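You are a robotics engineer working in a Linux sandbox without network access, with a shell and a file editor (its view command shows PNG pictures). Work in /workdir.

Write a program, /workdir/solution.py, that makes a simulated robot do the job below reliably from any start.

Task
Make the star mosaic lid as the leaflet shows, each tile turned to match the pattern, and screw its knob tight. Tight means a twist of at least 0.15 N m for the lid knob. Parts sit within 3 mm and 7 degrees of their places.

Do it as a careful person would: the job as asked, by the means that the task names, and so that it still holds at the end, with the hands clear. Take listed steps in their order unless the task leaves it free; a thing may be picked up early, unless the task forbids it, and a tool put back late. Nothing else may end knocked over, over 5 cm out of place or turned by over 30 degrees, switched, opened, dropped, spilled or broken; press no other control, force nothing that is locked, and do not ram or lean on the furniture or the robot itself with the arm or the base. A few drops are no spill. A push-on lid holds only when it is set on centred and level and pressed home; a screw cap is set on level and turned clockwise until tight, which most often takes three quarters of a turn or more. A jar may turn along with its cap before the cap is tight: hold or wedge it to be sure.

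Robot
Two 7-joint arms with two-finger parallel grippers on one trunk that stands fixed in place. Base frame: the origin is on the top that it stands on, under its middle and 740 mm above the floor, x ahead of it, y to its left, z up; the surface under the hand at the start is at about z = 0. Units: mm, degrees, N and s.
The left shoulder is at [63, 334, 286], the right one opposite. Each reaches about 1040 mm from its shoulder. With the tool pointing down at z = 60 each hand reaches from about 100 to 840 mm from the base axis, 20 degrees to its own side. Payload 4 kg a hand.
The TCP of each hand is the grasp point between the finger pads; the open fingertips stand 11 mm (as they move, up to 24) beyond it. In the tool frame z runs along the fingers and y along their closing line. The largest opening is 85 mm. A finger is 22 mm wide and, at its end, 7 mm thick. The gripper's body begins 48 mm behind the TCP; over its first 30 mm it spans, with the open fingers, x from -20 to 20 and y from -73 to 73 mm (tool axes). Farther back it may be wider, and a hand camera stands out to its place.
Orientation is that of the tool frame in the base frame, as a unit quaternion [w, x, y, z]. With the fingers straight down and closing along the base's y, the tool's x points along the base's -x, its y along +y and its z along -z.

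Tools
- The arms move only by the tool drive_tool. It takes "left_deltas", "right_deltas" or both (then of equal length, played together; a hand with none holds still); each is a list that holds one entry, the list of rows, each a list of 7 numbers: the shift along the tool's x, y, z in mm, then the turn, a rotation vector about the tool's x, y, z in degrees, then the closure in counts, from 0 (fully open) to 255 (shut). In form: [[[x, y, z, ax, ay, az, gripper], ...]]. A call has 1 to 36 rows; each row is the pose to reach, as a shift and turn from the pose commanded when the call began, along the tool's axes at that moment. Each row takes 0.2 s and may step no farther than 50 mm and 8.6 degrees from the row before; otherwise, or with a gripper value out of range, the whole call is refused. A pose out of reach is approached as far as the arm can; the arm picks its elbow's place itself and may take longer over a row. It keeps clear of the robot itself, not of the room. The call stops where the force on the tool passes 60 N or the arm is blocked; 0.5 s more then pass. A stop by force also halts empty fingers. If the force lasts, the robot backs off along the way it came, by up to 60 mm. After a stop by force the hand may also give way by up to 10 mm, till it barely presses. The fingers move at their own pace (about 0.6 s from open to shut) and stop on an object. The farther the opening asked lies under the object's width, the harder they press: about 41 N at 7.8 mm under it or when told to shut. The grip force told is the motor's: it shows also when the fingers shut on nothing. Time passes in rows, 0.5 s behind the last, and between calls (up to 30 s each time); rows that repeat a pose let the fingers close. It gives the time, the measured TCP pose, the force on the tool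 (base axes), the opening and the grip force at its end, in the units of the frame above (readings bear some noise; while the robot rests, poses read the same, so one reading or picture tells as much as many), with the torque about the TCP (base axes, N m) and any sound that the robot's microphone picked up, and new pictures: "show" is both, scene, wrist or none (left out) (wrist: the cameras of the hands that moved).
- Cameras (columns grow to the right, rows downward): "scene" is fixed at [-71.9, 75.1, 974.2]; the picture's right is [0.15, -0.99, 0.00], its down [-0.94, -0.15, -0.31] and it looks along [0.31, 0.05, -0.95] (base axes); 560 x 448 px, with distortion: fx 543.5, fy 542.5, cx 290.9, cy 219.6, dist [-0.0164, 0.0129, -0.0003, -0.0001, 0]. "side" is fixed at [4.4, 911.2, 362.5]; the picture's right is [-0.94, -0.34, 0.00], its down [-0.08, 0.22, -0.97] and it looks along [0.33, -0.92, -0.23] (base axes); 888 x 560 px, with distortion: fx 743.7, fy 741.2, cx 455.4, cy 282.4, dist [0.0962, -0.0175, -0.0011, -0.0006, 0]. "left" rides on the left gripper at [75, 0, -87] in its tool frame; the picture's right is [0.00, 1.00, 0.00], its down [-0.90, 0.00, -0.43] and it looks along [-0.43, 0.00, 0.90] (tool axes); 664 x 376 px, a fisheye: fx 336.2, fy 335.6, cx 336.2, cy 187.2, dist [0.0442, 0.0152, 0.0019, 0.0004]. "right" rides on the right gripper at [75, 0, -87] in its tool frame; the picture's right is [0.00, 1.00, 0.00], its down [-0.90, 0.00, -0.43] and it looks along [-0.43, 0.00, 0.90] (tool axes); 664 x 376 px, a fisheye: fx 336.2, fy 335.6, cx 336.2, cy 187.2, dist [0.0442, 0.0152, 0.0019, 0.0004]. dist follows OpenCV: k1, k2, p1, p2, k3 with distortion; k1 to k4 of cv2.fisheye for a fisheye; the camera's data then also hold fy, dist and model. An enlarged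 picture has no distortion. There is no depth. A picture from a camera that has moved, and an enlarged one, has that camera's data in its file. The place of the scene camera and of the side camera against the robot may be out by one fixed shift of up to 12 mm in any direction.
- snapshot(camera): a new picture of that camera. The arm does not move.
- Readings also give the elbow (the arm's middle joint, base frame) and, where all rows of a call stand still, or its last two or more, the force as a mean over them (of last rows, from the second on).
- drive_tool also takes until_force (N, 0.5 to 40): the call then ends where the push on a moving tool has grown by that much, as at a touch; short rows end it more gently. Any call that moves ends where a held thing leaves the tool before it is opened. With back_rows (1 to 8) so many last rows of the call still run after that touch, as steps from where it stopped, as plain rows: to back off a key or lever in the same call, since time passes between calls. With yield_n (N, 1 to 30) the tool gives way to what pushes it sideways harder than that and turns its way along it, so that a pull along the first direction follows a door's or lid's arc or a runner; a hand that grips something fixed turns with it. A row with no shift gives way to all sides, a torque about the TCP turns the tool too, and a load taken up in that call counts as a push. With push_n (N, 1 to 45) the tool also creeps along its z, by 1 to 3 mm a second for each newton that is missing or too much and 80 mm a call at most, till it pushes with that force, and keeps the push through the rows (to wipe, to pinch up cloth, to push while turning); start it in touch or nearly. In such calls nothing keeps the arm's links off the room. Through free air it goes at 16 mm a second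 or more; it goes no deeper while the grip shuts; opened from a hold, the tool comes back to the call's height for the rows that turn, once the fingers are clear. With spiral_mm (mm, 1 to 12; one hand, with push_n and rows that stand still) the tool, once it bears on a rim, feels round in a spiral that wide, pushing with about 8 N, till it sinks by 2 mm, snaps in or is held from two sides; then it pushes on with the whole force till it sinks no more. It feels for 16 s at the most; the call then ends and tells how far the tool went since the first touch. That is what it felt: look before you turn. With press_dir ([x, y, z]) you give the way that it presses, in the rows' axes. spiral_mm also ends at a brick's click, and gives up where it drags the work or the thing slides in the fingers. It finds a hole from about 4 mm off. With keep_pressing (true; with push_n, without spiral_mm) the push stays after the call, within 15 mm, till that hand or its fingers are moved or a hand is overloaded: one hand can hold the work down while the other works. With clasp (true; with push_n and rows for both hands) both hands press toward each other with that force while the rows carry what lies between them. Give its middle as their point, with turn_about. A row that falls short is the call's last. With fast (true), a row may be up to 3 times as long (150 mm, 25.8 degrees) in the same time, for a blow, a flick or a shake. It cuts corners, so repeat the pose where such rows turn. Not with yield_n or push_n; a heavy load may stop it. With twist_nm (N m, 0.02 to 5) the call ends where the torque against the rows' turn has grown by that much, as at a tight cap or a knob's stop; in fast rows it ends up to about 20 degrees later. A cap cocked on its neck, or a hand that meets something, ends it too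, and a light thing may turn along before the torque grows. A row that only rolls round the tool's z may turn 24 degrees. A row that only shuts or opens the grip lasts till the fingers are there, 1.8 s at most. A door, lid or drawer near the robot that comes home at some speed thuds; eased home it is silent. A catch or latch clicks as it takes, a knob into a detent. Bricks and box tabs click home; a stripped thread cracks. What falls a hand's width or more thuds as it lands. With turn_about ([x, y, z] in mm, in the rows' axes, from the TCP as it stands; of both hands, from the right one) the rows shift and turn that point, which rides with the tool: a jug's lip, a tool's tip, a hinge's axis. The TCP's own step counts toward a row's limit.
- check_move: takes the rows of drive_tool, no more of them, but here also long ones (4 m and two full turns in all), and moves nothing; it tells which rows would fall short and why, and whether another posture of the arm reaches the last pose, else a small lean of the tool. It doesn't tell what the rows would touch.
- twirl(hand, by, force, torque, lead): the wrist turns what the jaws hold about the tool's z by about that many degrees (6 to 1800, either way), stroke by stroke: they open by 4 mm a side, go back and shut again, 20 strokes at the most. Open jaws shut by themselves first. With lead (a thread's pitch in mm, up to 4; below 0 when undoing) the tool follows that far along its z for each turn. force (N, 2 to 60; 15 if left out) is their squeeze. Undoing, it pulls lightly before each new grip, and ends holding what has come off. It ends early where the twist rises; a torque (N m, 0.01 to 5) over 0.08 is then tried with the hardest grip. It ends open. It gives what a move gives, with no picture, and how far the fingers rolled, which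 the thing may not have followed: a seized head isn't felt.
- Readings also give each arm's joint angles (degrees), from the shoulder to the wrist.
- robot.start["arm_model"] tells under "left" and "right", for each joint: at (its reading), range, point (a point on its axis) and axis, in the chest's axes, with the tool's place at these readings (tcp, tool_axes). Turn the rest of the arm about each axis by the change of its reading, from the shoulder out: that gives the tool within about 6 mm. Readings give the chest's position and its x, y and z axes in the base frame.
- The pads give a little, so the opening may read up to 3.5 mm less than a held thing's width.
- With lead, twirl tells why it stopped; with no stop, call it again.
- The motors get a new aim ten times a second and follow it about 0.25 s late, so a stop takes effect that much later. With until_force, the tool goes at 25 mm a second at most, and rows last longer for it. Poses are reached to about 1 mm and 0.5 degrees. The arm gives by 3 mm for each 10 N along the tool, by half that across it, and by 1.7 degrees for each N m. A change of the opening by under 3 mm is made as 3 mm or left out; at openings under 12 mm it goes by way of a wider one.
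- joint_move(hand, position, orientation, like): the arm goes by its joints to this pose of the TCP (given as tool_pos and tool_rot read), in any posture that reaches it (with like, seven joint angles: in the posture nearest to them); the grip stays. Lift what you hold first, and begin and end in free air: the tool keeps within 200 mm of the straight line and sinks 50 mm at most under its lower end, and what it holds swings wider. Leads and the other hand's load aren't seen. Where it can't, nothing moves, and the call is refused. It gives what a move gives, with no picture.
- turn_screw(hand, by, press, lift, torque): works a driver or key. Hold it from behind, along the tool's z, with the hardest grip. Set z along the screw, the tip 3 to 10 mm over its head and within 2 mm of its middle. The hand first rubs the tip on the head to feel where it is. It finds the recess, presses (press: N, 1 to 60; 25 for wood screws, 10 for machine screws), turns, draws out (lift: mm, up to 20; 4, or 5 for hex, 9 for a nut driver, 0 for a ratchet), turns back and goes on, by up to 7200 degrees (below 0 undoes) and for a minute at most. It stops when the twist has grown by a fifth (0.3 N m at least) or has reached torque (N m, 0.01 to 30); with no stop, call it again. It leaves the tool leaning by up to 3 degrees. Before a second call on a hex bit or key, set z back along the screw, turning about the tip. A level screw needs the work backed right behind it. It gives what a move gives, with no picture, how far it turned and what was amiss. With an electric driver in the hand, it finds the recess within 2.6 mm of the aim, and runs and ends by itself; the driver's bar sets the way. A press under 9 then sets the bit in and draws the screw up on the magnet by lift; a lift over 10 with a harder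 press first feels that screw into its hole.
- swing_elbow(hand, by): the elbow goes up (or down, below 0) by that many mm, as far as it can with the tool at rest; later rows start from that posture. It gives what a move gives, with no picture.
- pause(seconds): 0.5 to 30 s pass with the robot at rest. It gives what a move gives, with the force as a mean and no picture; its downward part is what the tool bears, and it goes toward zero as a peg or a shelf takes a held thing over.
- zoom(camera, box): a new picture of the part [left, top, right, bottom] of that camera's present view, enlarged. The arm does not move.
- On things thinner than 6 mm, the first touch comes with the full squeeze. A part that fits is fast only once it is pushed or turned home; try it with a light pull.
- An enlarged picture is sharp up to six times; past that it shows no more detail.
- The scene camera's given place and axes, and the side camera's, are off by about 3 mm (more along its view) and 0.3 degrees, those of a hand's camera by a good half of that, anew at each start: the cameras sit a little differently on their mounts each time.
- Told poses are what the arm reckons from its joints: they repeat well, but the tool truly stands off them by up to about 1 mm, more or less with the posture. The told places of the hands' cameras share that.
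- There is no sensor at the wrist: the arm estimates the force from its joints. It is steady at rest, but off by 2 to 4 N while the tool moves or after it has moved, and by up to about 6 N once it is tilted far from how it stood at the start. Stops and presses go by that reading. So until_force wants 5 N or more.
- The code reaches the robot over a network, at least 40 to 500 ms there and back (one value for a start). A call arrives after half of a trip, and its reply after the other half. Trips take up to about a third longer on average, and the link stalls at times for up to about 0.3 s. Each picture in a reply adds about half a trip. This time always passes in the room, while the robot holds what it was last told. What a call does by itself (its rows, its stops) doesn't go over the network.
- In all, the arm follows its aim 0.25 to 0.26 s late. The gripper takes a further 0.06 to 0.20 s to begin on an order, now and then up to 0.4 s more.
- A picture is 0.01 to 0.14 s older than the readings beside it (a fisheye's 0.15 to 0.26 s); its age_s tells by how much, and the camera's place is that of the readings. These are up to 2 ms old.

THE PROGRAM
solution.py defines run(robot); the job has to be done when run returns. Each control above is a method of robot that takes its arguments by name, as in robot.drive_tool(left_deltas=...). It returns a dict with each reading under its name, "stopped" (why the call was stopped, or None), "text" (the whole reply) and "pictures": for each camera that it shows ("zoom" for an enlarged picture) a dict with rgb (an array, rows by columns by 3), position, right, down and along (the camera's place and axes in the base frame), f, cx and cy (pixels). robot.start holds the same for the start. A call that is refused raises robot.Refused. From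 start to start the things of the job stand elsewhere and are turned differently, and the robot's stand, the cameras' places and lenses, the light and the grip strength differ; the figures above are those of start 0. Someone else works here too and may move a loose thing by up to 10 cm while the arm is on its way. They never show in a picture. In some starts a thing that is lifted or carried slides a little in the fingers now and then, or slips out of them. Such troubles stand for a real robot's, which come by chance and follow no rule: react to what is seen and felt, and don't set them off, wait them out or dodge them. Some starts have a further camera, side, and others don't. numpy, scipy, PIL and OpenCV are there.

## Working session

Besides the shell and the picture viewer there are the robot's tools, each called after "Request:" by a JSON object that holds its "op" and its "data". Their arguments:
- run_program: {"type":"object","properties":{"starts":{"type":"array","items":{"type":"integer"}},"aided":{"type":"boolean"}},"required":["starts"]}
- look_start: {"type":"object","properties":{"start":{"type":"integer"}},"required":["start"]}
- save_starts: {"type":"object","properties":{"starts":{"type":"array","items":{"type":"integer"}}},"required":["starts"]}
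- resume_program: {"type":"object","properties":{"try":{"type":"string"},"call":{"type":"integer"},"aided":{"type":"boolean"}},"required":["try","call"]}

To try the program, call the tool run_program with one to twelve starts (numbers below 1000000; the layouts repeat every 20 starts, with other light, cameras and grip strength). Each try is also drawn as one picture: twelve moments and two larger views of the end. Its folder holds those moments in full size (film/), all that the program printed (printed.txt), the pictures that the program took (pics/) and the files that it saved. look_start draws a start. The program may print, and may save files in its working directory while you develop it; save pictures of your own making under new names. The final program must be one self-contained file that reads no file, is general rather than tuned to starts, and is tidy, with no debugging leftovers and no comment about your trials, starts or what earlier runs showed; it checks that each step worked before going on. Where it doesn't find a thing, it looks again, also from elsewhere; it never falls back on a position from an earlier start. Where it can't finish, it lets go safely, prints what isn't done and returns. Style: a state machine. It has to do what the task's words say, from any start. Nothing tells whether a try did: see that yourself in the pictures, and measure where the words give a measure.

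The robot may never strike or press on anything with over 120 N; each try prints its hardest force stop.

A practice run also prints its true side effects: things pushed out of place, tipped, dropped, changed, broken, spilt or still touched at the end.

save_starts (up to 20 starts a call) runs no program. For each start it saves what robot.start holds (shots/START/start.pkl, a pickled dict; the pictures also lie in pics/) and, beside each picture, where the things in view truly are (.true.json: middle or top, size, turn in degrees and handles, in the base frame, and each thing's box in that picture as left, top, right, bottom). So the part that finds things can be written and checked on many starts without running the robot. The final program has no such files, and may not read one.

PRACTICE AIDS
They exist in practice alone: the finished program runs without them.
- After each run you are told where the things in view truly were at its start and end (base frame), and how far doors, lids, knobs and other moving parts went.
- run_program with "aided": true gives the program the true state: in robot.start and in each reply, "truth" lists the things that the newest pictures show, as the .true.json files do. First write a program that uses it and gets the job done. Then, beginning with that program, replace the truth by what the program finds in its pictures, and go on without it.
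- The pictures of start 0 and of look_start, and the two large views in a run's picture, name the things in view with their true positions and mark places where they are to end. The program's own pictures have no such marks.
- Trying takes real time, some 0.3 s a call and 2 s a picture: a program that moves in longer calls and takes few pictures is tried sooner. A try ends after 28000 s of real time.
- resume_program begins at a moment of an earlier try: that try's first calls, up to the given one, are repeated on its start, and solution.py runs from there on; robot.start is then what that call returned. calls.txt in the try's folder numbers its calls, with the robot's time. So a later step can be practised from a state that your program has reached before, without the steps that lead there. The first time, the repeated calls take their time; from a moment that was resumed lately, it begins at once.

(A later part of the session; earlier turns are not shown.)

```bash
cd /workdir && cat src/b_parts.py && cat src/c_vision.py
```

```text
# ---------------------------------------------------------------- the kit

MAT, GREEN, RED, YELLOW, BLUE, WOOD, GREY, PLAIN = range(8)

MAT_LOW, MAT_HIGH = (-100, -302, -500), (190, 308, 500)     # the room over the mat, in the lid's frame
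BLANK_THICKNESS = 12.0
LID_Z_GUESS = 39.0
STUD_HEIGHT = 33.0
PEG_LENGTH = 8.0
TILE_PITCH = 30.3
BAR_OUT, BAR_ALONG, PEG_OUT = 52.6, 7.12, 32.0
HOLES = np.array([carry(level(0, 0, 0, yaw), (BAR_OUT, BAR_ALONG + side * PEG_OUT, 0))
                  for yaw in (0, 90, 180, 270) for side in (1, -1)])


def head_outlines(centres, radius, half_height, eye):
    """The upper outlines of egg-shaped match heads, seen from the eye."""
    size = np.array([radius, radius, half_height])
    sight = (eye - centres) / size
    across = np.cross(sight, (1e-4, 0, 1))
    up = np.cross(across, sight)
    across, up = (v[:, None] / norm(v, axis=1)[:, None, None] for v in (across, up))
    a = np.radians(np.arange(18, 180, 36))[:, None]
    points = centres[:, None] + size * (across * np.cos(a) + up * np.sin(a))
    tangents = size * (up * np.cos(a) - across * np.sin(a))
    tangents /= norm(tangents, axis=2, keepdims=True)
    return points.reshape(-1, 3), tangents.reshape(-1, 3)


def foot_outlines(hx, hy, eye):
    """The lower edges of those faces of a block that look at the eye."""
    facing = (eye[0] - hx, eye[1] - hy, -eye[0] - hx, -eye[1] - hy)
    return [segment(a, b, 1.0) for (a, b), lead in zip(sides(hx, hy, 0), facing) if lead > 12]


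def patch(points, colour, weight):
    """Rows of x, y, z, colour and weight: where a thing shows which colour."""
    count = len(points)
    return np.c_[points, np.broadcast_to(colour, count), np.full(count, weight / count)]


class Body:
    """A thing as points on its skin, one to the square mm, with their normals and colours."""

    def __init__(self, skin, paint=lambda x, y, z: WOOD):
        order = np.random.default_rng(0).permutation(len(skin[0]))
        self.skin, self.normals = skin[0][order], skin[1][order]
        self.paint = np.array([paint(*point) for point in self.skin])


class Kind(Body):
    """A kind of part: its size, its outline from a point of view, and its colours from above."""
    name = ""
    half = (0.0, 0.0)
    height = 0.0
    symmetry = 360      # the turn after which it looks the same; 0 if round
    hangs = 0.0         # how far pegs stand out below its underside
    rest = 0.0          # its underside's height over the mat as it is laid out
    proof = 0.3         # the score from which a hunt for it counts as a find

    @property
    def width(self):
        return 2 * self.half[1]

    @property
    def own_colours(self):
        return self.colours[~np.isin(self.colours[:, 3], (PLAIN, MAT))]

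    def middle(self, pose):
        return carry(pose, (0, 0, self.height / 2))

    def box(self, pose, margin=0.0):
        hx, hy = self.half
        return Box(pose, (-hx - margin, -hy - margin, 0.3),
                   (hx + margin, hy + margin, self.height + margin))


class Tile(Kind):
    half, height = (15.0, 15.0), 14.0

    def __init__(self, name, symmetry, colour_at):
        super().__init__(block_skin((-15, -15, 0), (15, 15, 14)),
                         lambda x, y, z: colour_at(round(x * 0.29), round(y * 0.29)) if z > 10 else WOOD)
        self.name, self.symmetry = name, symmetry
        cells = [(i, j) for i in range(-4, 5) for j in range(-4, 5) if colour_at(i, j) != WOOD]
        self.heads = np.array([(i * 30 / 9, j * 30 / 9, 11.6) for i, j in cells])
        self.colours = np.r_[patch(self.heads + (0, 0, 1), [colour_at(*c) for c in cells], 0.75),
                             patch(rectangle(17.5, 17.5, 13, 3)[0], PLAIN, 0.25)]

    def outline(self, eye):
        return join([head_outlines(self.heads, 1.62, 2.0, eye)] + foot_outlines(14.95, 14.95, eye))


class Bar(Kind):
    name, half, height, symmetry = "frame bar", (52.5, 7.0), 24.0, 180
    hangs, rest, proof = PEG_LENGTH, 9.0, 0.22

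    def __init__(self):
        pegs = [block_skin((x - 3, -3, -PEG_LENGTH), (x + 3, 3, 0)) for x in (-PEG_OUT, PEG_OUT)]
        super().__init__(join([block_skin((-52.5, -7, 0), (52.5, 7, 24)), *pegs]),
                         lambda x, y, z: RED if z > 20 and (abs(x) > 50 or abs(y) > 4) else WOOD)
        rows = [((i - 16.5) * 3.088, y, 21.3) for i in range(34) for y in (-5.95, 5.95)]
        ends = [(x, y, 21.3) for x in (-51.4, 51.4) for y in (-3, 0, 3)]
        self.heads = np.array(rows + 4 * ends)      # the rows repeat themselves, so the ends count more
        self.colours = np.r_[patch(np.array(rows + ends) + (0, 0, 1), RED, 0.5),
                             patch(rectangle(47, 2, 22.5, 3)[0], WOOD, 0.3),
                             patch(rectangle(55.5, 10.5, 22.5, 3)[0], PLAIN, 0.2)]

    def outline(self, eye):
        return join([head_outlines(self.heads, 1.48, 2.0, eye)] + foot_outlines(52.4, 6.95, eye))


class Round(Kind):
    """A turned part; its rims are given as radius, height, and first and last
    angle of their visible arcs, counted from the side of the eye."""
    symmetry, proof = 0, 0.4

    def __init__(self, name, profile, colour, rims, colours):
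        super().__init__(turned_skin(profile), lambda x, y, z: colour)
        radius, self.height = np.max(profile, 0).astype(float)
        self.name, self.half = name, (radius, radius)
        self.rims, self.colours = rims, np.concatenate(colours)

    def outline(self, eye):
        bearing = np.degrees(np.arctan2(eye[1], eye[0]))
        return join(circle((0, 0, z), r, int(r * (b - a) / 35), bearing + a, bearing + b)
                    for r, z, a, b in self.rims)


def ring(radius, z):
    return circle((0, 0, z), radius, 24)[0]


BAR = Bar()
CENTRE = Tile("centre tile", 90, lambda i, j: WOOD if max(abs(i), abs(j)) <= 1 else BLUE)
POINT = Tile("point tile", 360, lambda i, j: RED if 2 * abs(j) <= 4 - i else GREEN)
CORNER = Tile("corner tile", 360, lambda i, j: YELLOW if i + j <= 0 else GREEN)
COLLAR = Round("collar", [(3, 0), (9, 0), (9, 10), (3, 10)], WOOD,
               [(8.93, 1, -70, 70), (8.93, 9, 110, 250), (3.45, 10, 0, 360), (8.0, 10, -70, 70)],
               [patch(ring(6.5, 7), WOOD, 0.5), patch(ring(13.5, 5), MAT, 0.5)])
KNOB = Round("knob", [(2, 0), (13, 0), (13, 12), (8, 16.5), (0, 18)], RED,
             [(13.04, 0.4, -65, 65), (13.04, 12.0, 0, 360)],
             [patch(np.r_[ring(5, 7), ring(11.5, 7)], RED, 0.65), patch(ring(17.5, 7), PLAIN, 0.35)])
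KINDS = (BAR, CENTRE, POINT, CORNER, COLLAR, KNOB)

RACK = Body(drilled(block_skin((-48, -9, -BAR.rest), (48, 9, 0)), [(-PEG_OUT, 0), (PEG_OUT, 0)]))
NESTED_BLANK = Body(drilled(join([block_skin((-60, -60, -BLANK_THICKNESS), (60, 60, 0)),
                                  block_skin((-72.4, -36, -BLANK_THICKNESS), (72.4, 36, -4)),
                                  block_skin((-36, -72.4, -BLANK_THICKNESS), (36, 72.4, -4)),
                                  block_skin((-2, -2, 0), (2, 2, STUD_HEIGHT))]), HOLES))
BLANK_CHROMA = (0.22, -0.46)
BLANK_COLOURS = np.r_[
    patch(np.concatenate([rectangle(r, r, 0, 6)[0] for r in (57, 46, 35, 24, 13)]), WOOD, 0.5),
    patch(np.concatenate([carry(level(0, 0, 0, yaw), [(x, y, 0) for x in (64, 70) for y in (-56, -50, 50, 56)]
                                + [(77, y, 0) for y in range(-30, 31, 10)])
                          for yaw in (0, 90, 180, 270)]), MAT, 0.5)]


def blank_outline(eye):
    return join([circle(hole, 3.2, 20) for hole in HOLES]
                + [rectangle(60, 60, 0, 3), circle((0, 0, STUD_HEIGHT), 1.97, 20)])


# ---------------------------------------------------------------- vision

# log(red / green) and log(blue / green) of the colours MAT to GREY
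CHROMA = np.array([(-0.75, -0.30), (-1.20, -0.90), (1.30, -0.25), (0.15, -1.25),
                   (-0.85, 0.90), (0.30, -0.45), (0.0, 0.0)], np.float32)
NUDGES = [twist(0.1 * way) for way in np.eye(6)]


def camera_pose(picture):
    axes = np.column_stack([picture[key] for key in ("right", "down", "along")])
    return frame(picture["position"], Rotation.from_matrix(axes).as_matrix())


def chroma(rgb):
    logs = np.log(rgb + 6.0)
    return logs[..., (0, 2)] - logs[..., 1:2]


def guess_cast(rgb):
    """The colour cast that best explains the mat and the white top round it."""
    tints = chroma(cv2.resize(rgb, (80, 60), interpolation=cv2.INTER_AREA)).reshape(-1, 2)
    casts = np.array(list(product(np.linspace(-0.6, 0.6, 25), repeat=2)))
    support = [np.exp(-((tints - CHROMA[colour] - casts[:, None]) ** 2).sum(-1) / 0.02).sum(1)
               for colour in (MAT, GREY)]
    return casts[np.prod(support, 0).argmax()]


class View:
    """A picture rid of its colour cast, its camera's pose, and the boxes that block its sight."""

    def __init__(self, picture, pose, cast=None, blocks=()):
        rgb = picture["rgb"].astype(np.float32)
        self.cast = guess_cast(rgb) if cast is None else cast
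        self.rgb = rgb / np.exp(np.insert(self.cast, 1, 0), dtype=np.float32)
        self.picture, self.blocks = picture, list(blocks)
        self.pose, self.eye = pose, pose[:3, 3]
        self._shares = None

    def project(self, points):
        return project(self.picture, self.pose, points)

    def shows(self, pixels, margin=2):
        size = np.array(self.rgb.shape[1::-1])
        return ((pixels > margin) & (pixels < size - 1 - margin)).all(-1)

    def sees(self, points, blocks=()):
        seen = self.shows(self.project(points))
        for box in [*self.blocks, *blocks]:
            seen &= ~box.hides(self.eye, points)
        return seen

    def shares(self):
        """For each pixel, how far it is of each colour, MAT to PLAIN."""
        if self._shares is None:
            tint = chroma(cv2.GaussianBlur(self.rgb, (0, 0), 1.2))
            cost = np.stack([((tint - centre) ** 2).sum(-1) for centre in CHROMA], -1)
            odds = np.exp((cost.min(-1, keepdims=True) - cost) / 0.12)
            odds /= odds.sum(-1, keepdims=True)
            self._shares = np.dstack([odds, odds[..., (MAT, WOOD, GREY)].sum(-1)])
        return self._shares


def project(lens, pose, points):
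    local = carry(inv(pose), points)
    flat = local[..., :2] / np.maximum(local[..., 2:], 1e-3)
    r = norm(flat, axis=-1, keepdims=True) + 1e-9
    if lens.get("model") == "fisheye":
        angle = np.arctan(r)
        flat = flat * angle / r * np.polyval([*lens["dist"][::-1], 1], angle ** 2)
    elif lens.get("model") == "radial":
        flat = flat * np.polyval([lens["dist"][1], lens["dist"][0], 1], np.minimum(r, 1.2) ** 2)
    return flat * (lens["f"], lens.get("fy", lens["f"])) + (lens["cx"], lens["cy"])


def sample(image, pixels):
    """The image's values at a two-dimensional array of pixel positions."""
    return cv2.remap(image, pixels.astype(np.float32), None, cv2.INTER_LINEAR,
                     borderMode=cv2.BORDER_REPLICATE)


def find_edges(view, points, tangents, reach):
    """Seeks the nearest clear edge across each outline point: gives the points'
    pixels, their normals, the edges' offsets along these, and their clarity."""
    pixels = view.project(points)
    along = view.project(points + 0.2 * tangents) - pixels
    along /= norm(along, axis=1, keepdims=True) + 1e-9
    normals = np.c_[along[:, 1], -along[:, 0]]
    steps = np.arange(-reach - 2, reach + 3)
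    line = pixels[:, None] + steps[:, None] * normals[:, None]
    profile = sum(sample(view.rgb, line + k * along[:, None]) for k in (-1.5, 0, 1.5)) / 3
    slope = norm(profile[:, 2:] - profile[:, :-2], axis=2)
    light = norm(profile[:, 2:] + profile[:, :-2], axis=2) / 2 + 25
    peak = (slope[:, 1:-1] >= slope[:, 2:]) & (slope[:, 1:-1] > slope[:, :-2])
    merit = np.minimum(slope / light, 0.6)[:, 1:-1] * peak * np.exp(-(steps[2:-2] / reach) ** 2)
    row, best = np.arange(len(points)), merit.argmax(1)
    a, b, c = (slope[row, best + k] for k in range(3))
    offsets = steps[best + 2] + np.clip((a - c) / 2 / np.minimum(a - 2 * b + c, -1e-6), -0.5, 0.5)
    return pixels, normals, offsets, np.clip((merit[row, best] - 0.03) / 0.12, 0, 1)


def fit_edges(view, points, tangents, guess, spread, reach):
    """Moves an outline onto the picture's edges, which lie within reach (mm) of
    it; spread tells how far each of the pose's six values may be off.
    Gives the pose and the share of the outline that found its edge."""
    scale = view.picture["f"] / carry(inv(view.pose), guess[:3, 3])[2]
    stiffness = 1 / np.square(spread)
    pose = guess
    for span in np.geomspace(max(reach * scale, 3), 2, 6).round().astype(int):
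        pixels, normals, offsets, clarity = find_edges(
            view, carry(pose, points), tangents @ pose[:3, :3].T, span)
        slopes = np.stack([((view.project(carry(pose @ nudge, points)) - pixels) * normals).sum(1)
                           for nudge in NUDGES], 1) / 0.1
        gone, step = untwist(inv(guess) @ pose), np.zeros(6)
        for _ in range(4):
            weight = clarity / (1 + ((offsets - slopes @ step) / (0.25 * span)) ** 2)
            step = np.linalg.solve(slopes.T @ (slopes * weight[:, None]) + np.diag(stiffness),
                                   slopes.T @ (weight * offsets) - stiffness * gone)
        pose = pose @ twist(step)
    return pose, float(np.mean(clarity * (abs(offsets - slopes @ step) < max(1.0, 0.09 * scale))))


def fit_outline(view, outline, guesses, spread, reach=1.2, blocks=()):
    """Fits what the middle guess shows of an outline, from each of the guesses."""
    middle = guesses[len(guesses) // 2]
    points, tangents = outline(carry(inv(middle), view.eye))
    seen = view.sees(carry(middle, points), blocks)
    if seen.sum() < 30:
        return [(middle, 0.0)]
    return [fit_edges(view, points[seen], tangents[seen], guess, spread, reach) for guess in guesses]


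def colour_match(view, colours, about, poses, blocks=()):
    """How well the picture's colours fit a thing at each of the poses about a
    guess, 0 to 1. Grey, as of a highlight or a deep shadow, fits any colour."""
    colours = colours[view.sees(carry(about, colours[:, :3]), blocks)]
    if len(colours) < 8:
        return np.zeros(len(poses))
    pixels = view.project(np.stack([carry(pose, colours[:, :3]) for pose in poses]))
    pixels = np.clip(pixels.round().astype(int), 0, np.array(view.rgb.shape[1::-1]) - 1)
    found = sum(view.shares()[pixels[..., 1], pixels[..., 0], c] for c in (colours[:, 3].astype(int), GREY))
    return np.minimum(found, 1) @ colours[:, 4] / colours[:, 4].sum()


def search(view, colours, symmetry, z, centre, half, least, step=1.0):
    """Finds a thing that stands at the height z within half (x, y) of the centre
    by its colours. Gives (match, pose) of each find, the best first."""
    radius = int(norm(colours[:, :2], axis=1).max() / step) + 2
    xs, ys = (c + step * np.arange(-int(h / step) - radius, int(h / step) + radius + 1)
              for c, h in zip(centre, half))
    top = z + np.average(colours[:, 2], weights=colours[:, 4])
    grid = np.dstack([*np.meshgrid(xs, ys, indexing="ij"), np.full((len(xs), len(ys)), top)])
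    pixels = view.project(grid)
    seen = view.sees(grid.reshape(-1, 3)).reshape(grid.shape[:2]).astype(np.float32)
    used = np.unique(colours[:, 3].astype(int))
    maps = {c: cv2.GaussianBlur(sample(view.shares()[..., c], pixels) * seen, (0, 0), 0.7) for c in used}
    turns = np.arange(0, symmetry or 1, np.degrees(3.0 / radius))
    matches = []
    for yaw in turns:
        cells = (carry(level(0, 0, 0, yaw), colours[:, :3])[:, :2] / step).round().astype(int) + radius
        kernel = np.zeros((PLAIN + 1, 2 * radius + 1, 2 * radius + 1), np.float32)
        np.add.at(kernel, (colours[:, 3].astype(int), *cells.T), colours[:, 4])
        parts = [(cv2.matchTemplate(maps[c], kernel[c], cv2.TM_CCORR), kernel[c].sum()) for c in used]
        matches.append(np.prod([np.maximum(found / weight, 0.01) ** weight for found, weight in parts], 0))
    best, which = np.max(matches, 0), np.argmax(matches, 0)
    peaks = (best >= least) & (best >= cv2.dilate(best, np.ones((int(24 / step) | 1,) * 2)))
    finds = [(float(best[i, j]), level(xs[i + radius], ys[j + radius], z, turns[which[i, j]]))
             for i, j in zip(*np.nonzero(peaks))]
    return sorted(finds, key=lambda find: -find[0])


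def fit_part(view, kind, guesses, spread, blocks=(), favour=lambda pose: 0):
    """Fits a part from each guess. Gives the best pose, and how well its outline
    and its colours fit the picture."""
    spread = np.array(spread, float)
    if not kind.symmetry:
        spread[5] = 0.01
    poses, edges = zip(*fit_outline(view, kind.outline, guesses, spread, blocks=blocks))
    colours = colour_match(view, kind.own_colours, guesses[len(guesses) // 2], poses, blocks)
    return max(zip(poses, edges, colours), key=lambda fit: favour(fit[0]) + fit[1] + fit[2])


def around(pose, xs=(0,), ys=(0,), zs=(0,), yaws=(0,)):
    return [pose @ level(x, y, z, yaw) for x in xs for y in ys for z in zs for yaw in yaws]


def polish(view, kind, pose):
    """Sharpens a find of search: first by its colours, then by its outline."""
    span = np.arange(-2, 2.1, 0.5)
    turns = np.arange(-3, 3.1) * 35 / kind.half[0] ** 1.15 if kind.symmetry else (0,)
    poses = around(pose, span, span, yaws=turns)
    match = colour_match(view, kind.colours, pose, poses)
    best = np.argsort(match)[-12:]
    pose = pose @ twist(np.mean([untwist(inv(pose) @ poses[i]) for i in best], 0))
    return fit_part(view, kind, around(pose, (-1, 0, 1), (-1, 0, 1)), (2, 2, 1, 0.1, 0.1, 3))


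def fit_held(view, kind, tool, hold):
    """The pose of a held part, which may have slid or turned between the pads.
    The hold stands unless the picture clearly shows another."""
    held = tool @ hold
    middle = kind.middle(hold)
    sight = middle - carry(inv(tool), view.eye)
    along, across = sight / norm(sight), np.cross((0, 1, 0), sight) / norm(sight)
    guesses = [tool @ twist((*(middle + a * along + b * across), 0, pitch, 0)) @ shifted(hold, -middle)
               for a, b, pitch in product((-3, 0, 3), np.arange(-3, 4) * 1.6, (-6, 0, 6))]
    spread = (2, 1, 2, 0.01, 4, 1) if abs(hold[1, 1]) > 0.7 else (1, 2, 2, 4, 0.01, 1)
    if not kind.symmetry:
        spread = (2, 2, 2, 2, 2, 2)
    pose, edges, _ = fit_part(view, kind, guesses, spread)
    slide = untwist(inv(held) @ pose)
    return pose if edges > 0.45 and (norm(slide[:3]) > 1.5 or norm(slide[3:]) > 2.5) else held
```

```bash
cd /workdir && cat src/c_vision2.py src/d_hand.py; cat build.sh dev/wrap.py dev/col1.py; ls runs/052_start715 runs/052_start715/* | head -30; ls dev
```

```text
# ---------------------------------------------------------------- fallen parts

class Scene:
    """The things that are known to stand on the mat, given as (body, pose),
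    and the leaflet, which leans back behind it."""
    ORIGIN, SIZE = np.array([-100, -700]), (900, 1400)

    def __init__(self, things, lid):
        self.mat = Box(lid, MAT_LOW, MAT_HIGH)
        self.points, self.paint = join((carry(pose, body.skin), body.paint) for body, pose in things)
        behind = np.maximum(self.ORIGIN[0] + np.arange(self.SIZE[0]) - lid[0, 3] - MAT_HIGH[0] - 15, 0)
        tops = np.repeat(np.float32(lid[2, 3] - BLANK_THICKNESS + 1.4 * behind[:, None]), self.SIZE[1], 1)
        np.maximum.at(tops, self.cells(self.points), self.points[:, 2])
        self.tops = {0: cv2.morphologyEx(tops, cv2.MORPH_CLOSE, np.ones((3, 3)))}

    def cells(self, points):
        cells = np.clip((points[..., :2] - self.ORIGIN).round().astype(int), 0, np.array(self.SIZE) - 1)
        return cells[..., 0], cells[..., 1]

    def clearance(self, points, margin=0):
        """How high the points are over the things, these made wider all round by the margin."""
        if margin not in self.tops:
            disc = cv2.getStructuringElement(cv2.MORPH_ELLIPSE, (2 * abs(margin) + 1,) * 2)
            self.tops[margin] = (cv2.dilate if margin > 0 else cv2.erode)(self.tops[0], disc)
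        return points[..., 2] - self.tops[margin][self.cells(points)]

    def expect(self, view):
        """For each pixel, how far off the known things are, and how much better than
        theirs each colour fits what it shows."""
        shape = view.rgb.shape[:2]
        pixels, distances = view.project(self.points), norm(self.points - view.eye, axis=1)
        order = np.argsort(-distances)
        order = order[view.shows(pixels[order])]
        depth, paint = np.full(shape, 1e4, np.float32), np.full(shape, MAT)
        spots = pixels[order, None].astype(int) + np.array([(0, 0), (0, 1), (1, 0), (1, 1)])
        depth[spots[..., 1], spots[..., 0]] = distances[order, None]
        paint[spots[..., 1], spots[..., 0]] = self.paint[order, None]
        allowed = cv2.dilate(np.uint8(paint[..., None] == np.arange(GREY)), np.ones((3, 3)))
        shares, doubt = view.shares()[..., :GREY], view.shares()[..., GREY, None] + 0.15
        known = (shares * allowed).sum(-1, keepdims=True)
        return cv2.dilate(depth, np.ones((3, 3))), np.log((shares + doubt) / (known + doubt))


class Hunt:
    """Seeks a part that may lie any way up, in several views of a known scene."""
    ROUNDS = ((240, 150, 5), (120, 200, 4), (60, 300, 3), (24, 500, 2), (8, 900, 1), (3, 2000, 0.5))

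    def __init__(self, kind, scene, views):
        self.kind, self.scene = kind, scene
        self.sights = [(view, *scene.expect(view)) for view in views]
        self.skin = kind.skin - (0, 0, kind.height / 2)
        self.random = np.random.default_rng(1)

    def gains(self, points, paint):
        """For each view: what colours at these points would explain, and the ways to the eye."""
        for view, depth, gain in self.sights:
            pixels = view.project(points)
            shown = view.shows(pixels)
            u, v = np.moveaxis((pixels * shown[..., None]).round().astype(int), -1, 0)
            sight = view.eye - points
            distance = norm(sight, axis=-1)
            yield gain[v, u, paint] * (shown & (distance < depth[v, u] + 3)), sight / distance[..., None]

    def place(self, middles, turns, count):
        return np.einsum("nij,pj->npi", turns.as_matrix(), self.skin[:count]) + middles[:, None]

    def score(self, middles, turns, count):
        """How much the part would explain in each of these poses; it must
        rest on the scene, and not in it."""
        points = self.place(middles, turns, count)
        normals = np.einsum("nij,pj->npi", turns.as_matrix(), self.kind.normals[:count])
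        explained = sum((gain * np.maximum((normals * sight).sum(-1), 0)).mean(1)
                        for gain, sight in self.gains(points, self.kind.paint[:count]))
        sunk = np.maximum(-1 - self.scene.clearance(points, -2), 0).mean(1)
        afloat = np.maximum(self.scene.clearance(points, 2).min(1) - 2, 0)
        return 4 * explained / len(self.sights) - 0.5 * sunk - 0.02 * afloat - self.scene.mat.distance(middles)

    def scatter(self, centre, half, count):
        """Random poses at rest, most of them where the views show something unknown."""
        spots = np.c_[centre + self.random.uniform(-1, 1, (20000, 2)) * half, np.zeros(20000)]
        spots[:, 2] = 10 - self.scene.clearance(spots, -2)
        news = np.mean([np.max([gain for gain, _ in self.gains(spots, colour)], 0, initial=0)
                        for colour in np.unique(self.kind.paint)], 0)
        odds = (news ** 3 + 1e-3) / (1 + self.scene.mat.distance(spots) ** 2)
        middles = spots[self.random.choice(len(spots), count, p=odds / odds.sum())]
        middles[:, :2] += self.random.normal(0, 4, (count, 2))
        faces = self.random.choice([0, 0, 0, 90, 270, 180], count)
        sides = self.random.choice([0, 180] if self.kind is BAR else [0, 90, 180, 270], count)
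        leans = self.random.normal(0, 1, (count, 3)) * self.random.choice([0, 18], (count, 1))
        turns = Rotation.from_rotvec(leans, degrees=True) * Rotation.from_euler(
            "zxz", np.c_[sides, faces, self.random.uniform(0, 360, count)], degrees=True)
        middles[:, 2] -= self.scene.clearance(self.place(middles, turns, 120), -2).min(1)
        return middles, turns

    def best(self, centre, half):
        """The part's likeliest pose within half (x, y) of the centre, and its score."""
        middles, turns = self.scatter(centre, half, 12000)
        scores = self.score(middles, turns, 120)
        for keep, count, reach in self.ROUNDS:
            top = np.argsort(-scores)[:keep]
            middles, turns = middles[top], turns[top]
            for _ in range(5):
                middles, turns, scores = self.climb(middles, turns, count, reach)
        top = scores.argmax()
        return frame(middles[top], turns[top].as_matrix()) @ level(0, 0, -self.kind.height / 2), scores[top]

    def climb(self, middles, turns, count, reach, brood=12):
        """Replaces each pose by the best of some near it, about reach (mm) off."""
        parents = np.repeat(np.arange(len(middles)), brood)
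        steps = self.random.normal(0, reach, (len(parents), 6)) * (self.random.random((len(parents), 6)) < 0.5)
        steps[::brood] = 0
        hx, hy = self.kind.half
        spins = steps[:, 3:] / (hy + 5, hx, hx)
        if isinstance(self.kind, Tile):
            spins[1::brood] = np.outer(self.random.integers(1, 4, len(middles)), (0, 0, np.pi / 2))
        middles, turns = middles[parents] + 0.7 * steps[:, :3], turns[parents] * Rotation.from_rotvec(spins)
        scores = self.score(middles, turns, count)
        best = scores.reshape(-1, brood).argmax(1) + np.arange(0, len(parents), brood)
        return middles[best], turns[best], scores[best]


# ---------------------------------------------------------------- the hands

OPEN = 85.0
SHOULDER = (60.0, 330.0)
FLYING_Z = 175.0
ZOOM_BOX = [170, 10, 500, 340]
TOUCH_FORCE = 9.0


class Slipped(Exception):
    """The held part has left the fingers."""


class Obstructed(Exception):
    """A move that was meant to be free was stopped."""


def tip_length(width):
    """How far the fingertips stand beyond the TCP at this opening."""
    return np.interp(width, (0, 25, 32.5, 38.4, 45.1, 58.5, 72.5, 85.1),
                     (23.9, 23.8, 23.3, 22.6, 21.6, 19.1, 15.4, 10.7))


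def finger_boxes(pose, width):
    return [Box(pose, (-11.5, near, -14), (11.5, near + 7.5, tip_length(width)))
            for near in (width / 2, -width / 2 - 7.5)]


def gripper_skin(width, opening):
    """Points on the fingers as they shut from the opening to the width, and on
    their links, the gripper's body, the camera and the wrist."""
    near, far, links, tip = width / 2 + 1.5, opening / 2 + 7.5, opening / 2 + 32, tip_length(width)
    blocks = [((-11, near, -14), (11, far, tip), 2.5), ((-11, -far, -14), (11, -near, tip), 2.5),
              ((-18, -links, -48), (18, links, -10), 8), ((-40, -60, -110), (40, 60, -48), 15),
              ((40, -25, -115), (100, 25, -70), 10), ((-48, -48, -280), (48, 48, -110), 30)]
    return np.concatenate([block_skin(*block)[0] for block in blocks])


class Hand:
    """One arm with its gripper and its camera."""

    def __init__(self, robot, side):
        self.robot, self.side = robot, side
        self.sign = 1 if side == "left" else -1
        self.lid = None         # the lid's pose as this arm reckons it
        self.closure = 0
        self.holds = None       # the width of what the fingers hold
        self.hold = None        # and its pose in the tool's frame
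        self.pose = np.eye(4)
        self.note(robot.start)
        self.mount = inv(self.pose) @ camera_pose(robot.start["pictures"][side])
        self.cast = None        # the camera's colour cast, once it is measured

    def note(self, reply):
        before = self.pose[:3, 3]
        w, x, y, z = reply[f"{self.side}_tool_rot"]
        self.pose = frame(reply[f"{self.side}_tool_pos"], Rotation.from_quat((x, y, z, w)).as_matrix())
        self.width = reply[f"{self.side}_gripper_width"]
        self.wrist = reply[f"{self.side}_joint angles"][6]
        if self.holds and self.width < self.holds - 5:
            self.holds = None
            back = before - self.pose[:3, 3]
            raise Slipped((self.pose @ self.hold)[:3, 3] + back * 55 / max(norm(back), 55))
        return reply

    def drive(self, way, step=45.0, turn=8.4, rests=0, **options):
        """Shifts and turns the tool along its own axes, by step mm and turn degrees a row
        at most, and stays for some more rows. Gives why it was stopped, or None."""
        count = min(int(max(norm(way[:3]) / step, norm(way[3:]) / turn)) + 1, 36 - rests)
        rows = [[*map(float, np.multiply(way, min(k / count, 1))), self.closure]
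                for k in range(1, count + rests + 1)]
        return self.note(self.robot.drive_tool(**{f"{self.side}_deltas": [rows]}, **options))["stopped"]

    def way_to(self, target):
        return untwist(inv(self.pose) @ target)

    def shift(self, by, step=15.0, **options):
        return self.drive(self.way_to(shifted(self.pose, by)), step, **options)

    def from_shoulder(self, pose):
        """The level way from the shoulder to the wrist, as if this were the left arm."""
        return carry(pose, (0, 0, -280))[:2] * (1, self.sign) - SHOULDER

    def posture(self, pose):
        """Rough joint angles at this pose, with the elbow up and a little outward."""
        ahead, outward = self.from_shoulder(pose)
        bearing = np.degrees(np.arctan2(-outward, ahead))
        return [bearing - 20, 32, -30, 105, 22, 48, wrap(160 - self.sign * yaw_of(pose) - bearing)]

    def ease(self, pose):
        """How far a low pose of the tool lies within the arm's reach."""
        distance = norm(self.from_shoulder(pose))
        return min(distance - 225, 712 - distance)

    def crowding(self, pose):
        """How much too near the camera is to the foot of the other arm."""
        return max(165 - norm(carry(pose, (100, 0, -90))[:2] * (1, -self.sign) - SHOULDER), 0)

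    def turn_between(self, start, wrist, target):
        """The turn about the vertical from one pose to another that the wrist
        has room for, and about where the wrist then stands."""
        turns = wrap(yaw_of(target) - yaw_of(start)) + np.array([0, -360, 360])
        wrists = wrist - 0.85 * (self.sign * turns + self.posture(target)[0] - self.posture(start)[0])
        best = np.argmin(np.maximum(abs(wrists), 155))
        return turns[best], wrists[best]

    def is_near(self, target, distance, angle):
        way = self.way_to(target)
        return norm(way[:3]) < distance and norm(way[3:]) < angle

    def move(self, target, step=45.0):
        """Goes straight to the target through free air, or else by way of fly."""
        turn, _ = self.turn_between(self.pose, self.wrist, target)
        halfway = frame((self.pose[:3, 3] + target[:3, 3]) / 2, (level(0, 0, 0, turn / 2) @ self.pose)[:3, :3])
        for pose in (halfway, target) if abs(turn) > 150 else (target,):
            stopped = self.drive(self.way_to(pose), step)
            if stopped:
                raise Obstructed(stopped)
        if not self.is_near(target, 5, 3):
            self.fly(target)

    def rise(self, z, step=15.0):
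        if self.pose[2, 3] < z - 1:
            self.shift((0, 0, z - self.pose[2, 3]), step)

    def swing(self, target):
        """Goes to the target by the joints, into a fresh posture. Tells whether the arm found a way."""
        x, y, z, w = Rotation.from_matrix(target[:3, :3]).as_quat().tolist()
        try:
            self.note(self.robot.joint_move(hand=self.side, position=target[:3, 3].tolist(), orientation=[w, x, y, z],
                                            like=np.clip(self.posture(target), -170, 170).tolist()))
        except self.robot.Refused:
            return False
        return self.is_near(target, 10, 5)

    def fly(self, target, height=FLYING_Z):
        """Swings high over the target, if need be by way of open space, and goes down to it."""
        self.rise(height, 45.0)
        over = shifted(target, (0, 0, max(0, height - target[2, 3])))
        detours = [upright(420, (self.pose[1, 3] + target[1, 3]) / 2, z, yaw_of(target) + turn)
                   for z, turn in ((300, 0), (360, 90), (330, -90))]
        if self.swing(over) or any(self.swing(detour) and self.swing(over) for detour in detours):
            if not self.is_near(target, 3, 2):
                self.drive(self.way_to(target), 30.0)
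        if not self.is_near(target, 5, 3):
            raise Obstructed(f"the {self.side} hand does not get to its aim")

    def go(self, target):
        (self.move if self.is_near(target, 90, 50) else self.fly)(target)

    def align(self, target, tolerance=0.35, tries=4):
        """Works off the small error that a move leaves."""
        for _ in range(tries):
            way = self.way_to(target)
            if max(norm(way[:2]), abs(way[2]) / 1.7, norm(way[3:5]) / 2, abs(way[5])) < tolerance:
                break
            self.drive(0.8 * way, 2.0, rests=1)

    def feel(self, by, step=1.0, force=TOUCH_FORCE):
        """Shifts the tool slowly until it is there or meets something."""
        return self.shift(by, step, until_force=force)

    def open_to(self, width):
        self.holds = None
        closure = int(np.clip(round(255 * (1 - width / OPEN)), 0, 255))
        if closure != self.closure or abs(self.width - width) > 3:
            self.closure = closure
            self.drive(np.zeros(6), rests=1)

    def take(self, pick, part, width, approach):
        """Comes along the tool's z to the pick and grips the part there.
        Tells whether the fingers hold a thing of that width."""
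        self.go(pick @ level(0, 0, -approach))
        if self.feel(pick[:3, 3] - self.pose[:3, 3], 3.0):
            return False
        self.align(pick, 0.45, 2)
        self.open_to(0)
        if -3.5 < self.width - width < 1.5:
            self.holds, self.hold = width, shifted(inv(pick) @ part, self.way_to(pick)[:3] * (1, 0, 1))
        return bool(self.holds)

    def slide(self, touch, by, force):
        """Presses the shut fingers down on a thing, with their tips about at the
        pose touch, and drags it by a motion that is given in the base frame."""
        clear = self.lid[2, 3] + STUD_HEIGHT + 32
        pick = touch @ level(0, 0, -tip_length(0))
        above = shifted(pick, (0, 0, max(clear - pick[2, 3], 15)))
        self.go(shifted(above, (0, 0, 10)))
        self.open_to(0)
        self.align(above, 0.8, 3)
        if self.feel(pick[:3, 3] - above[:3, 3] - (0, 0, 8), 2.0, 6.0):
            self.drive(self.way_to(by @ self.pose), 1.5, 3.0, rests=3, push_n=force)
        self.rise(above[2, 3])

    def let_go(self, room, back=0.0):
        """Opens the fingers by some room, and draws them back along the tool's z."""
        self.open_to(self.width + room)
        if back:
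            self.drive(np.array([0, 0, -back, 0, 0, 0]), 15.0)

    def blocks(self):
        half = self.width / 2
        return [*finger_boxes(self.pose, self.width),
                Box(self.pose, (-20, half, -48), (20, 75, -10)),
                Box(self.pose, (-20, -75, -48), (20, -half, -10)),
                Box(self.pose, (-38, -75, -80), (38, 75, -48))]

    def look(self, wide=False):
        self.note(self.robot.pause(seconds=0.6))
        if wide:
            picture = self.robot.snapshot(camera=self.side)["pictures"][self.side]
        else:
            picture = self.robot.zoom(camera=self.side, box=ZOOM_BOX)["pictures"]["zoom"]
        return View(picture, self.pose @ self.mount, self.cast, self.blocks())

    def park(self, height=FLYING_Z):
        self.fly(upright(400, self.sign * 520, 290, self.sign * 90), height)


#!/bin/bash
cd /workdir
cat src/[a-z]_*.py > dev/clean.py
if [ "$1" = clean ]; then cp dev/clean.py solution.py; else cat dev/clean.py dev/wrap.py > solution.py; fi
python3 -m pyflakes dev/clean.py 2>/dev/null; python3 -c "import ast;ast.parse(open('solution.py').read())"; wc -l dev/clean.py


# ================= development wrapper =================
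import pickle as _pk, time as _time, traceback as _tb
np.set_printoptions(precision=2, suppress=True, linewidth=200)
class _Spy:
    def __init__(s, robot):
        s._r = robot; s.start = robot.start; s.Refused = robot.Refused; s.n = 0; s.pic = 0; s.rec = []
        s.rec.append(('start', {}, s._strip(robot.start)))
    def _strip(s, o):
        d = dict(o); d['pictures'] = {}
        for k, p in (o.get('pictures') or {}).items():
            q = dict(p); q['rgb'] = cv2.imencode('.png', np.ascontiguousarray(p['rgb'][:, :, ::-1]), [cv2.IMWRITE_PNG_COMPRESSION, 1])[1]; d['pictures'][k] = q
        return d
    def __getattr__(s, name):
        f = getattr(s._r, name)
        def call(**kw):
            try: o = f(**kw)
            except s.Refused as e:
                _log(f'  REFUSED {name} {e}'); raise
            s.n += 1
            s.rec.append((name, kw, s._strip(o)))
            side = 'left' if 'left_deltas' in kw or kw.get('hand') == 'left' else 'right'
            if name == 'drive_tool':
                rows = kw[side + '_deltas'][0]
                opts = {k: v for k, v in kw.items() if 'deltas' not in k}
                _log(f"  #{s.n} t={o['clock']} {side[0]} n={len(rows)} d={np.round(rows[-1], 1).tolist()} {opts or ''} -> p={o[side + '_tool_pos']} F={o[side + '_wrist_force']} w={o[side + '_gripper_width']} j={np.round(o[side + '_joint angles']).astype(int).tolist()}" + (f" STOP {o['stopped']}" if o['stopped'] else '') + (f" SOUND {o['sound']}" if o.get('sound') else ''))
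                if 'spiral_mm' in kw: _log('  TEXT ' + ' | '.join(l for l in o['text'].split('\n') if not l.startswith(('left_', 'right_', 'chest', 'clock', 'truth')))[:600])
            elif name == 'joint_move': _log(f"  #{s.n} t={o['clock']} {side[0]} JOINT -> p={o[side + '_tool_pos']} j={np.round(o[side + '_joint angles']).astype(int).tolist()} like={np.round(kw.get('like', 0)).astype(int).tolist()} {o['stopped'] or ''}")
            elif name in ('zoom', 'snapshot'): _log(f'  #{s.n} {name} {kw.get("camera")}')
            elif name != 'pause': _log(f"  #{s.n} {name} {kw} -> " + ' | '.join(l for l in o['text'].split('\n') if not l.startswith(('left' if side == 'right' else 'right', 'chest'))))
            extra = {k for k in set(o) - _KEYS - set(s.start) if not any(w in k for w in ('allow', 'mean force', 'times;', 'stopped in'))}
            if extra: _log(f'  KEYS { {k: o[k] for k in extra} }')
            return o
        return call
_KEYS = {'truth', 'taken'}
_lines = []
def _log(t): _lines.append(t)
_job = [None]
def _rel(pose):
    j = _job[0]
    return untwist(inv(j.hand.lid) @ pose) if j is not None and j.hand.lid is not None else untwist(pose)
_fit_part = fit_part
def fit_part(view, kind, guesses, *a, **k):
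    r = _fit_part(view, kind, guesses, *a, **k)
    _log(f'  fit {kind.name} n={len(guesses)} lid:{_rel(r[0])} vs guess:{untwist(inv(guesses[len(guesses) // 2]) @ r[0])} e={r[1]:.2f} c={r[2]:.2f}')
    return r
_search = search
def search(view, colours, *a, **k):
    r = _search(view, colours, *a, **k)
    name = [q.name for q in KINDS if q.colours is colours]
    if r: _log(f'  search {name} ' + ' '.join(f'{m:.2f}@{_rel(p)[[0, 1, 5]].round().astype(int).tolist()}' for m, p in r[:6]))
    return r
_snaps = []
_RESUME = None
def _snap(s):
    return _pk.loads(_pk.dumps(dict(hands={h.side: dict(lid=h.lid, mount=h.mount, cast=h.cast, closure=h.closure, holds=h.holds, hold=h.hold) for h in (s.left, s.right)}, side=s.hand.side, k=len(s.done),
        lies={q.name: q.lies for q in s.done}, done=[q.name for q in s.done], todo=[q.name for q in s.todo], tries=dict(s.tries),
        sightings={q.name: list(v) for q, v in s.sightings.items()}, attrs={a: v for a, v in vars(s).items() if a not in ('robot', 'left', 'right', 'hand', 'todo', 'done', 'sightings', 'tries') and isinstance(v, (np.ndarray, float, int, bool, type(None), dict, list, str))})))
def _restore(s, st):
    for h in (s.left, s.right): vars(h).update(st['hands'][h.side])
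    s.hand = getattr(s, st['side'])
    if 'done' in st:
        by = {q.name: q for q in s.todo}
        s.done, s.todo = [by[n] for n in st['done']], [by[n] for n in st['todo']]
        s.tries.update(st['tries'])
        for n, p in st.get('lies', {}).items(): by[n].lies = p
    else:
        s.done, s.todo = s.todo[:st['k']], s.todo[st['k']:]
        s.hand.hold = st['attrs'].pop('hold')
        s.racks = [s.hand.lid @ level(x, 205, -3, 90) for x in (-55, 3, 61, 119)]
    for q in KINDS: s.sightings[q] = st['sightings'][q.name]
    vars(s).update(st['attrs'])
def _trace(name):
    f = getattr(Job, name)
    def g(self, *a, **k):
        if not a and not k: _snaps.append((self.robot.n, name, _snap(self)))
        _log(f'{name.upper()} {self.todo[0].name if self.todo else ""}')
        try: return f(self, *a, **k)
        except BaseException as e:
            _log(f'  RAISED {type(e).__name__} {e}'); raise
    g.__name__ = name
    setattr(Job, name, g)
for _n in 'find_blank survey seek grasp recover bring insert check screw tighten finish nudge drag_free locate back_off screw_again rescue set_down hand_over'.split():
    if hasattr(Job, _n): _trace(_n)
_tr = Job.trace
def _trace2(self, view, slot):
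    _tr(self, view, slot); _log(f'  trace {slot.name} {(slot.lies - slot.pose)[:2, 3]}')
Job.trace = _trace2
_cal = Job.calibrate
def _calibrate(self, hand, lid):
    r = _cal(self, hand, lid)
    _log(f'  calibrated {hand.side} {r}' + (f' lid={untwist(hand.lid)} E={untwist(hand.mount)} cast={hand.cast}' if r else ''))
    return r
Job.calibrate = _calibrate
_fo = fit_outline
def fit_outline(view, outline, guess, *a, **k):
    r = _fo(view, outline, guess, *a, **k)
    if getattr(outline, '__name__', '') == 'lid_outline': _log(f'  lid moved {untwist(inv(guess[0]) @ r[0][0])} e={r[0][1]:.2f}')
    return r
_best = Hunt.best
def _best2(h, centre, half):
    t = _time.time(); r = _best(h, centre, half)
    _log(f'  hunt {h.kind.name} about {np.round(centre)} mid={h.kind.middle(r[0])} x={r[0][:3, 0]} up={r[0][:3, 2]} score={r[1]:.2f} ({_time.time() - t:.1f}s)')
    _hunts.append((_job[0].robot.n, h.kind.name, r[0], r[1]))
    return r
Hunt.best = _best2
_hunts = []
_plan = plan_rescue
def plan_rescue(kind, part, scene):
    t = _time.time(); r = _plan(kind, part, scene)
    _log(f'  rescue options {len(r)} ({_time.time() - t:.1f}s)' + ''.join(f'\n    opt p={p[:3, 3]} z={p[:3, 2]} y={p[:3, 1]} w={w} o={o} hold={untwist(inv(p) @ part)}' for p, w, o in r[:2]))
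    return r
_looks = []
_look = Hand.look
def _look2(h, *a, **k):
    v = _look(h, *a, **k); j = _job[0]
    _looks.append(dict(n=j.robot.n, state=_snaps[-1][1].upper() if _snaps else '', side=h.side, pose=h.pose, width=h.width, lid=h.lid, cam=h.pose @ h.mount, cast=h.cast, k=len(j.done), hold=h.hold, part=j.part, spot=j.spot))
    return v
Hand.look = _look2
def run(robot, save=True):
    spy = _Spy(robot); t = _time.time()
    try:
        if _RESUME:
            for side in ('left', 'right'): spy.start.setdefault('pictures', {}).setdefault(side, dict(position=[0, 0, 0], right=[1, 0, 0], down=[0, 1, 0], along=[0, 0, 1]))
        j = _job[0] = Job(spy)
        if _RESUME:
            spy.n = _RESUME[0]; spy.rec += [('skip', {}, {'pictures': {}})] * spy.n
            _restore(j, _RESUME[2]); j.find_blank = getattr(j, _RESUME[1])
        j.run()
    except Exception:
        _log(_tb.format_exc()); print(_tb.format_exc()[-600:])
    finally:
        if save:
            open('log.txt', 'w').write('\n'.join(_lines) + '\n')
            _pk.dump(spy.rec, open('rec.pkl', 'wb')); _pk.dump(_snaps, open('snaps.pkl', 'wb')); _pk.dump(_looks, open('looks.pkl', 'wb')); _pk.dump(_hunts, open('hunts.pkl', 'wb'))
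        print('calls', spy.n, 'real', round(_time.time() - t), {k: v for k, v in _job[0].tries.items() if v > 1})
import sys, json, glob, os
sys.path.insert(0, 'dev')
from clean import *
np.set_printoptions(precision=2, suppress=True, linewidth=200)
run = 'runs/052_start715'
for n in '071_left 075_left 080_right 083_right 169_right 172_right 175_right 179_right 183_left 187_left 552_left 555_left 559_right 562_right 565_right 568_right'.split():
    p = json.load(open(f'{run}/pics/{n}.json')); p['rgb'] = cv2.imread(f'{run}/pics/{n}.png')[:, :, ::-1]
    v = View(p, camera_pose(p))
    f = search(v, COLLAR.colours, 0, 27, v.eye[:2] + (95, 0), (110, 150), 0.42, 1.5)
    f = [(m, q) for m, q in f if abs(q[:2, 3] - (272, 75)).max() > 70]
    print(n, v.cast, ' '.join(f'{m:.2f}@{q[:2, 3].round().astype(int).tolist()}' for m, q in f[:7]))
runs/052_start715/calls.txt
runs/052_start715/film.png
runs/052_start715/printed.txt
runs/052_start715/solution.py

runs/052_start715:
calls.txt
film.png
printed.txt
solution.py
base.py
brief.sh
c1.pkl
c1.py
c2.py
c3.pkl
c3.py
cal.pkl
cal2.py
cal3.py
cal4.py
cast1.pkl
cast1.py
cast2.py
cast3.py
cast4.py
cast5.py
clean.py
col1.py
col2.py
ed.py
ex1.py
ex2.py
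ex3.py
ex4.py
ex5.py
exp.py
geo.py
h1.py
h2.py
held1.py
held2.py
held_set.py
k1.py
k2.py
k3.py
k4.py
log.sh
margins.py
mat.py
mont.py
old7.py
rec.py
replay.py
resid.py
resume.py
rl.sh
seq.sh
src_v1
src_v2
src_v3
src_v4
src_v5
src_v6
src_v7
src_v8
stat.py
strokes.py
t1.py
t2.py
t3.py
t4.py
t5.py
t_cal.py
t_col.py
t_fit.py
t_tune.py
tw.py
v0.py
vis.py
wrap.py
x1.py
x2.py
x3.py
x4.py
```

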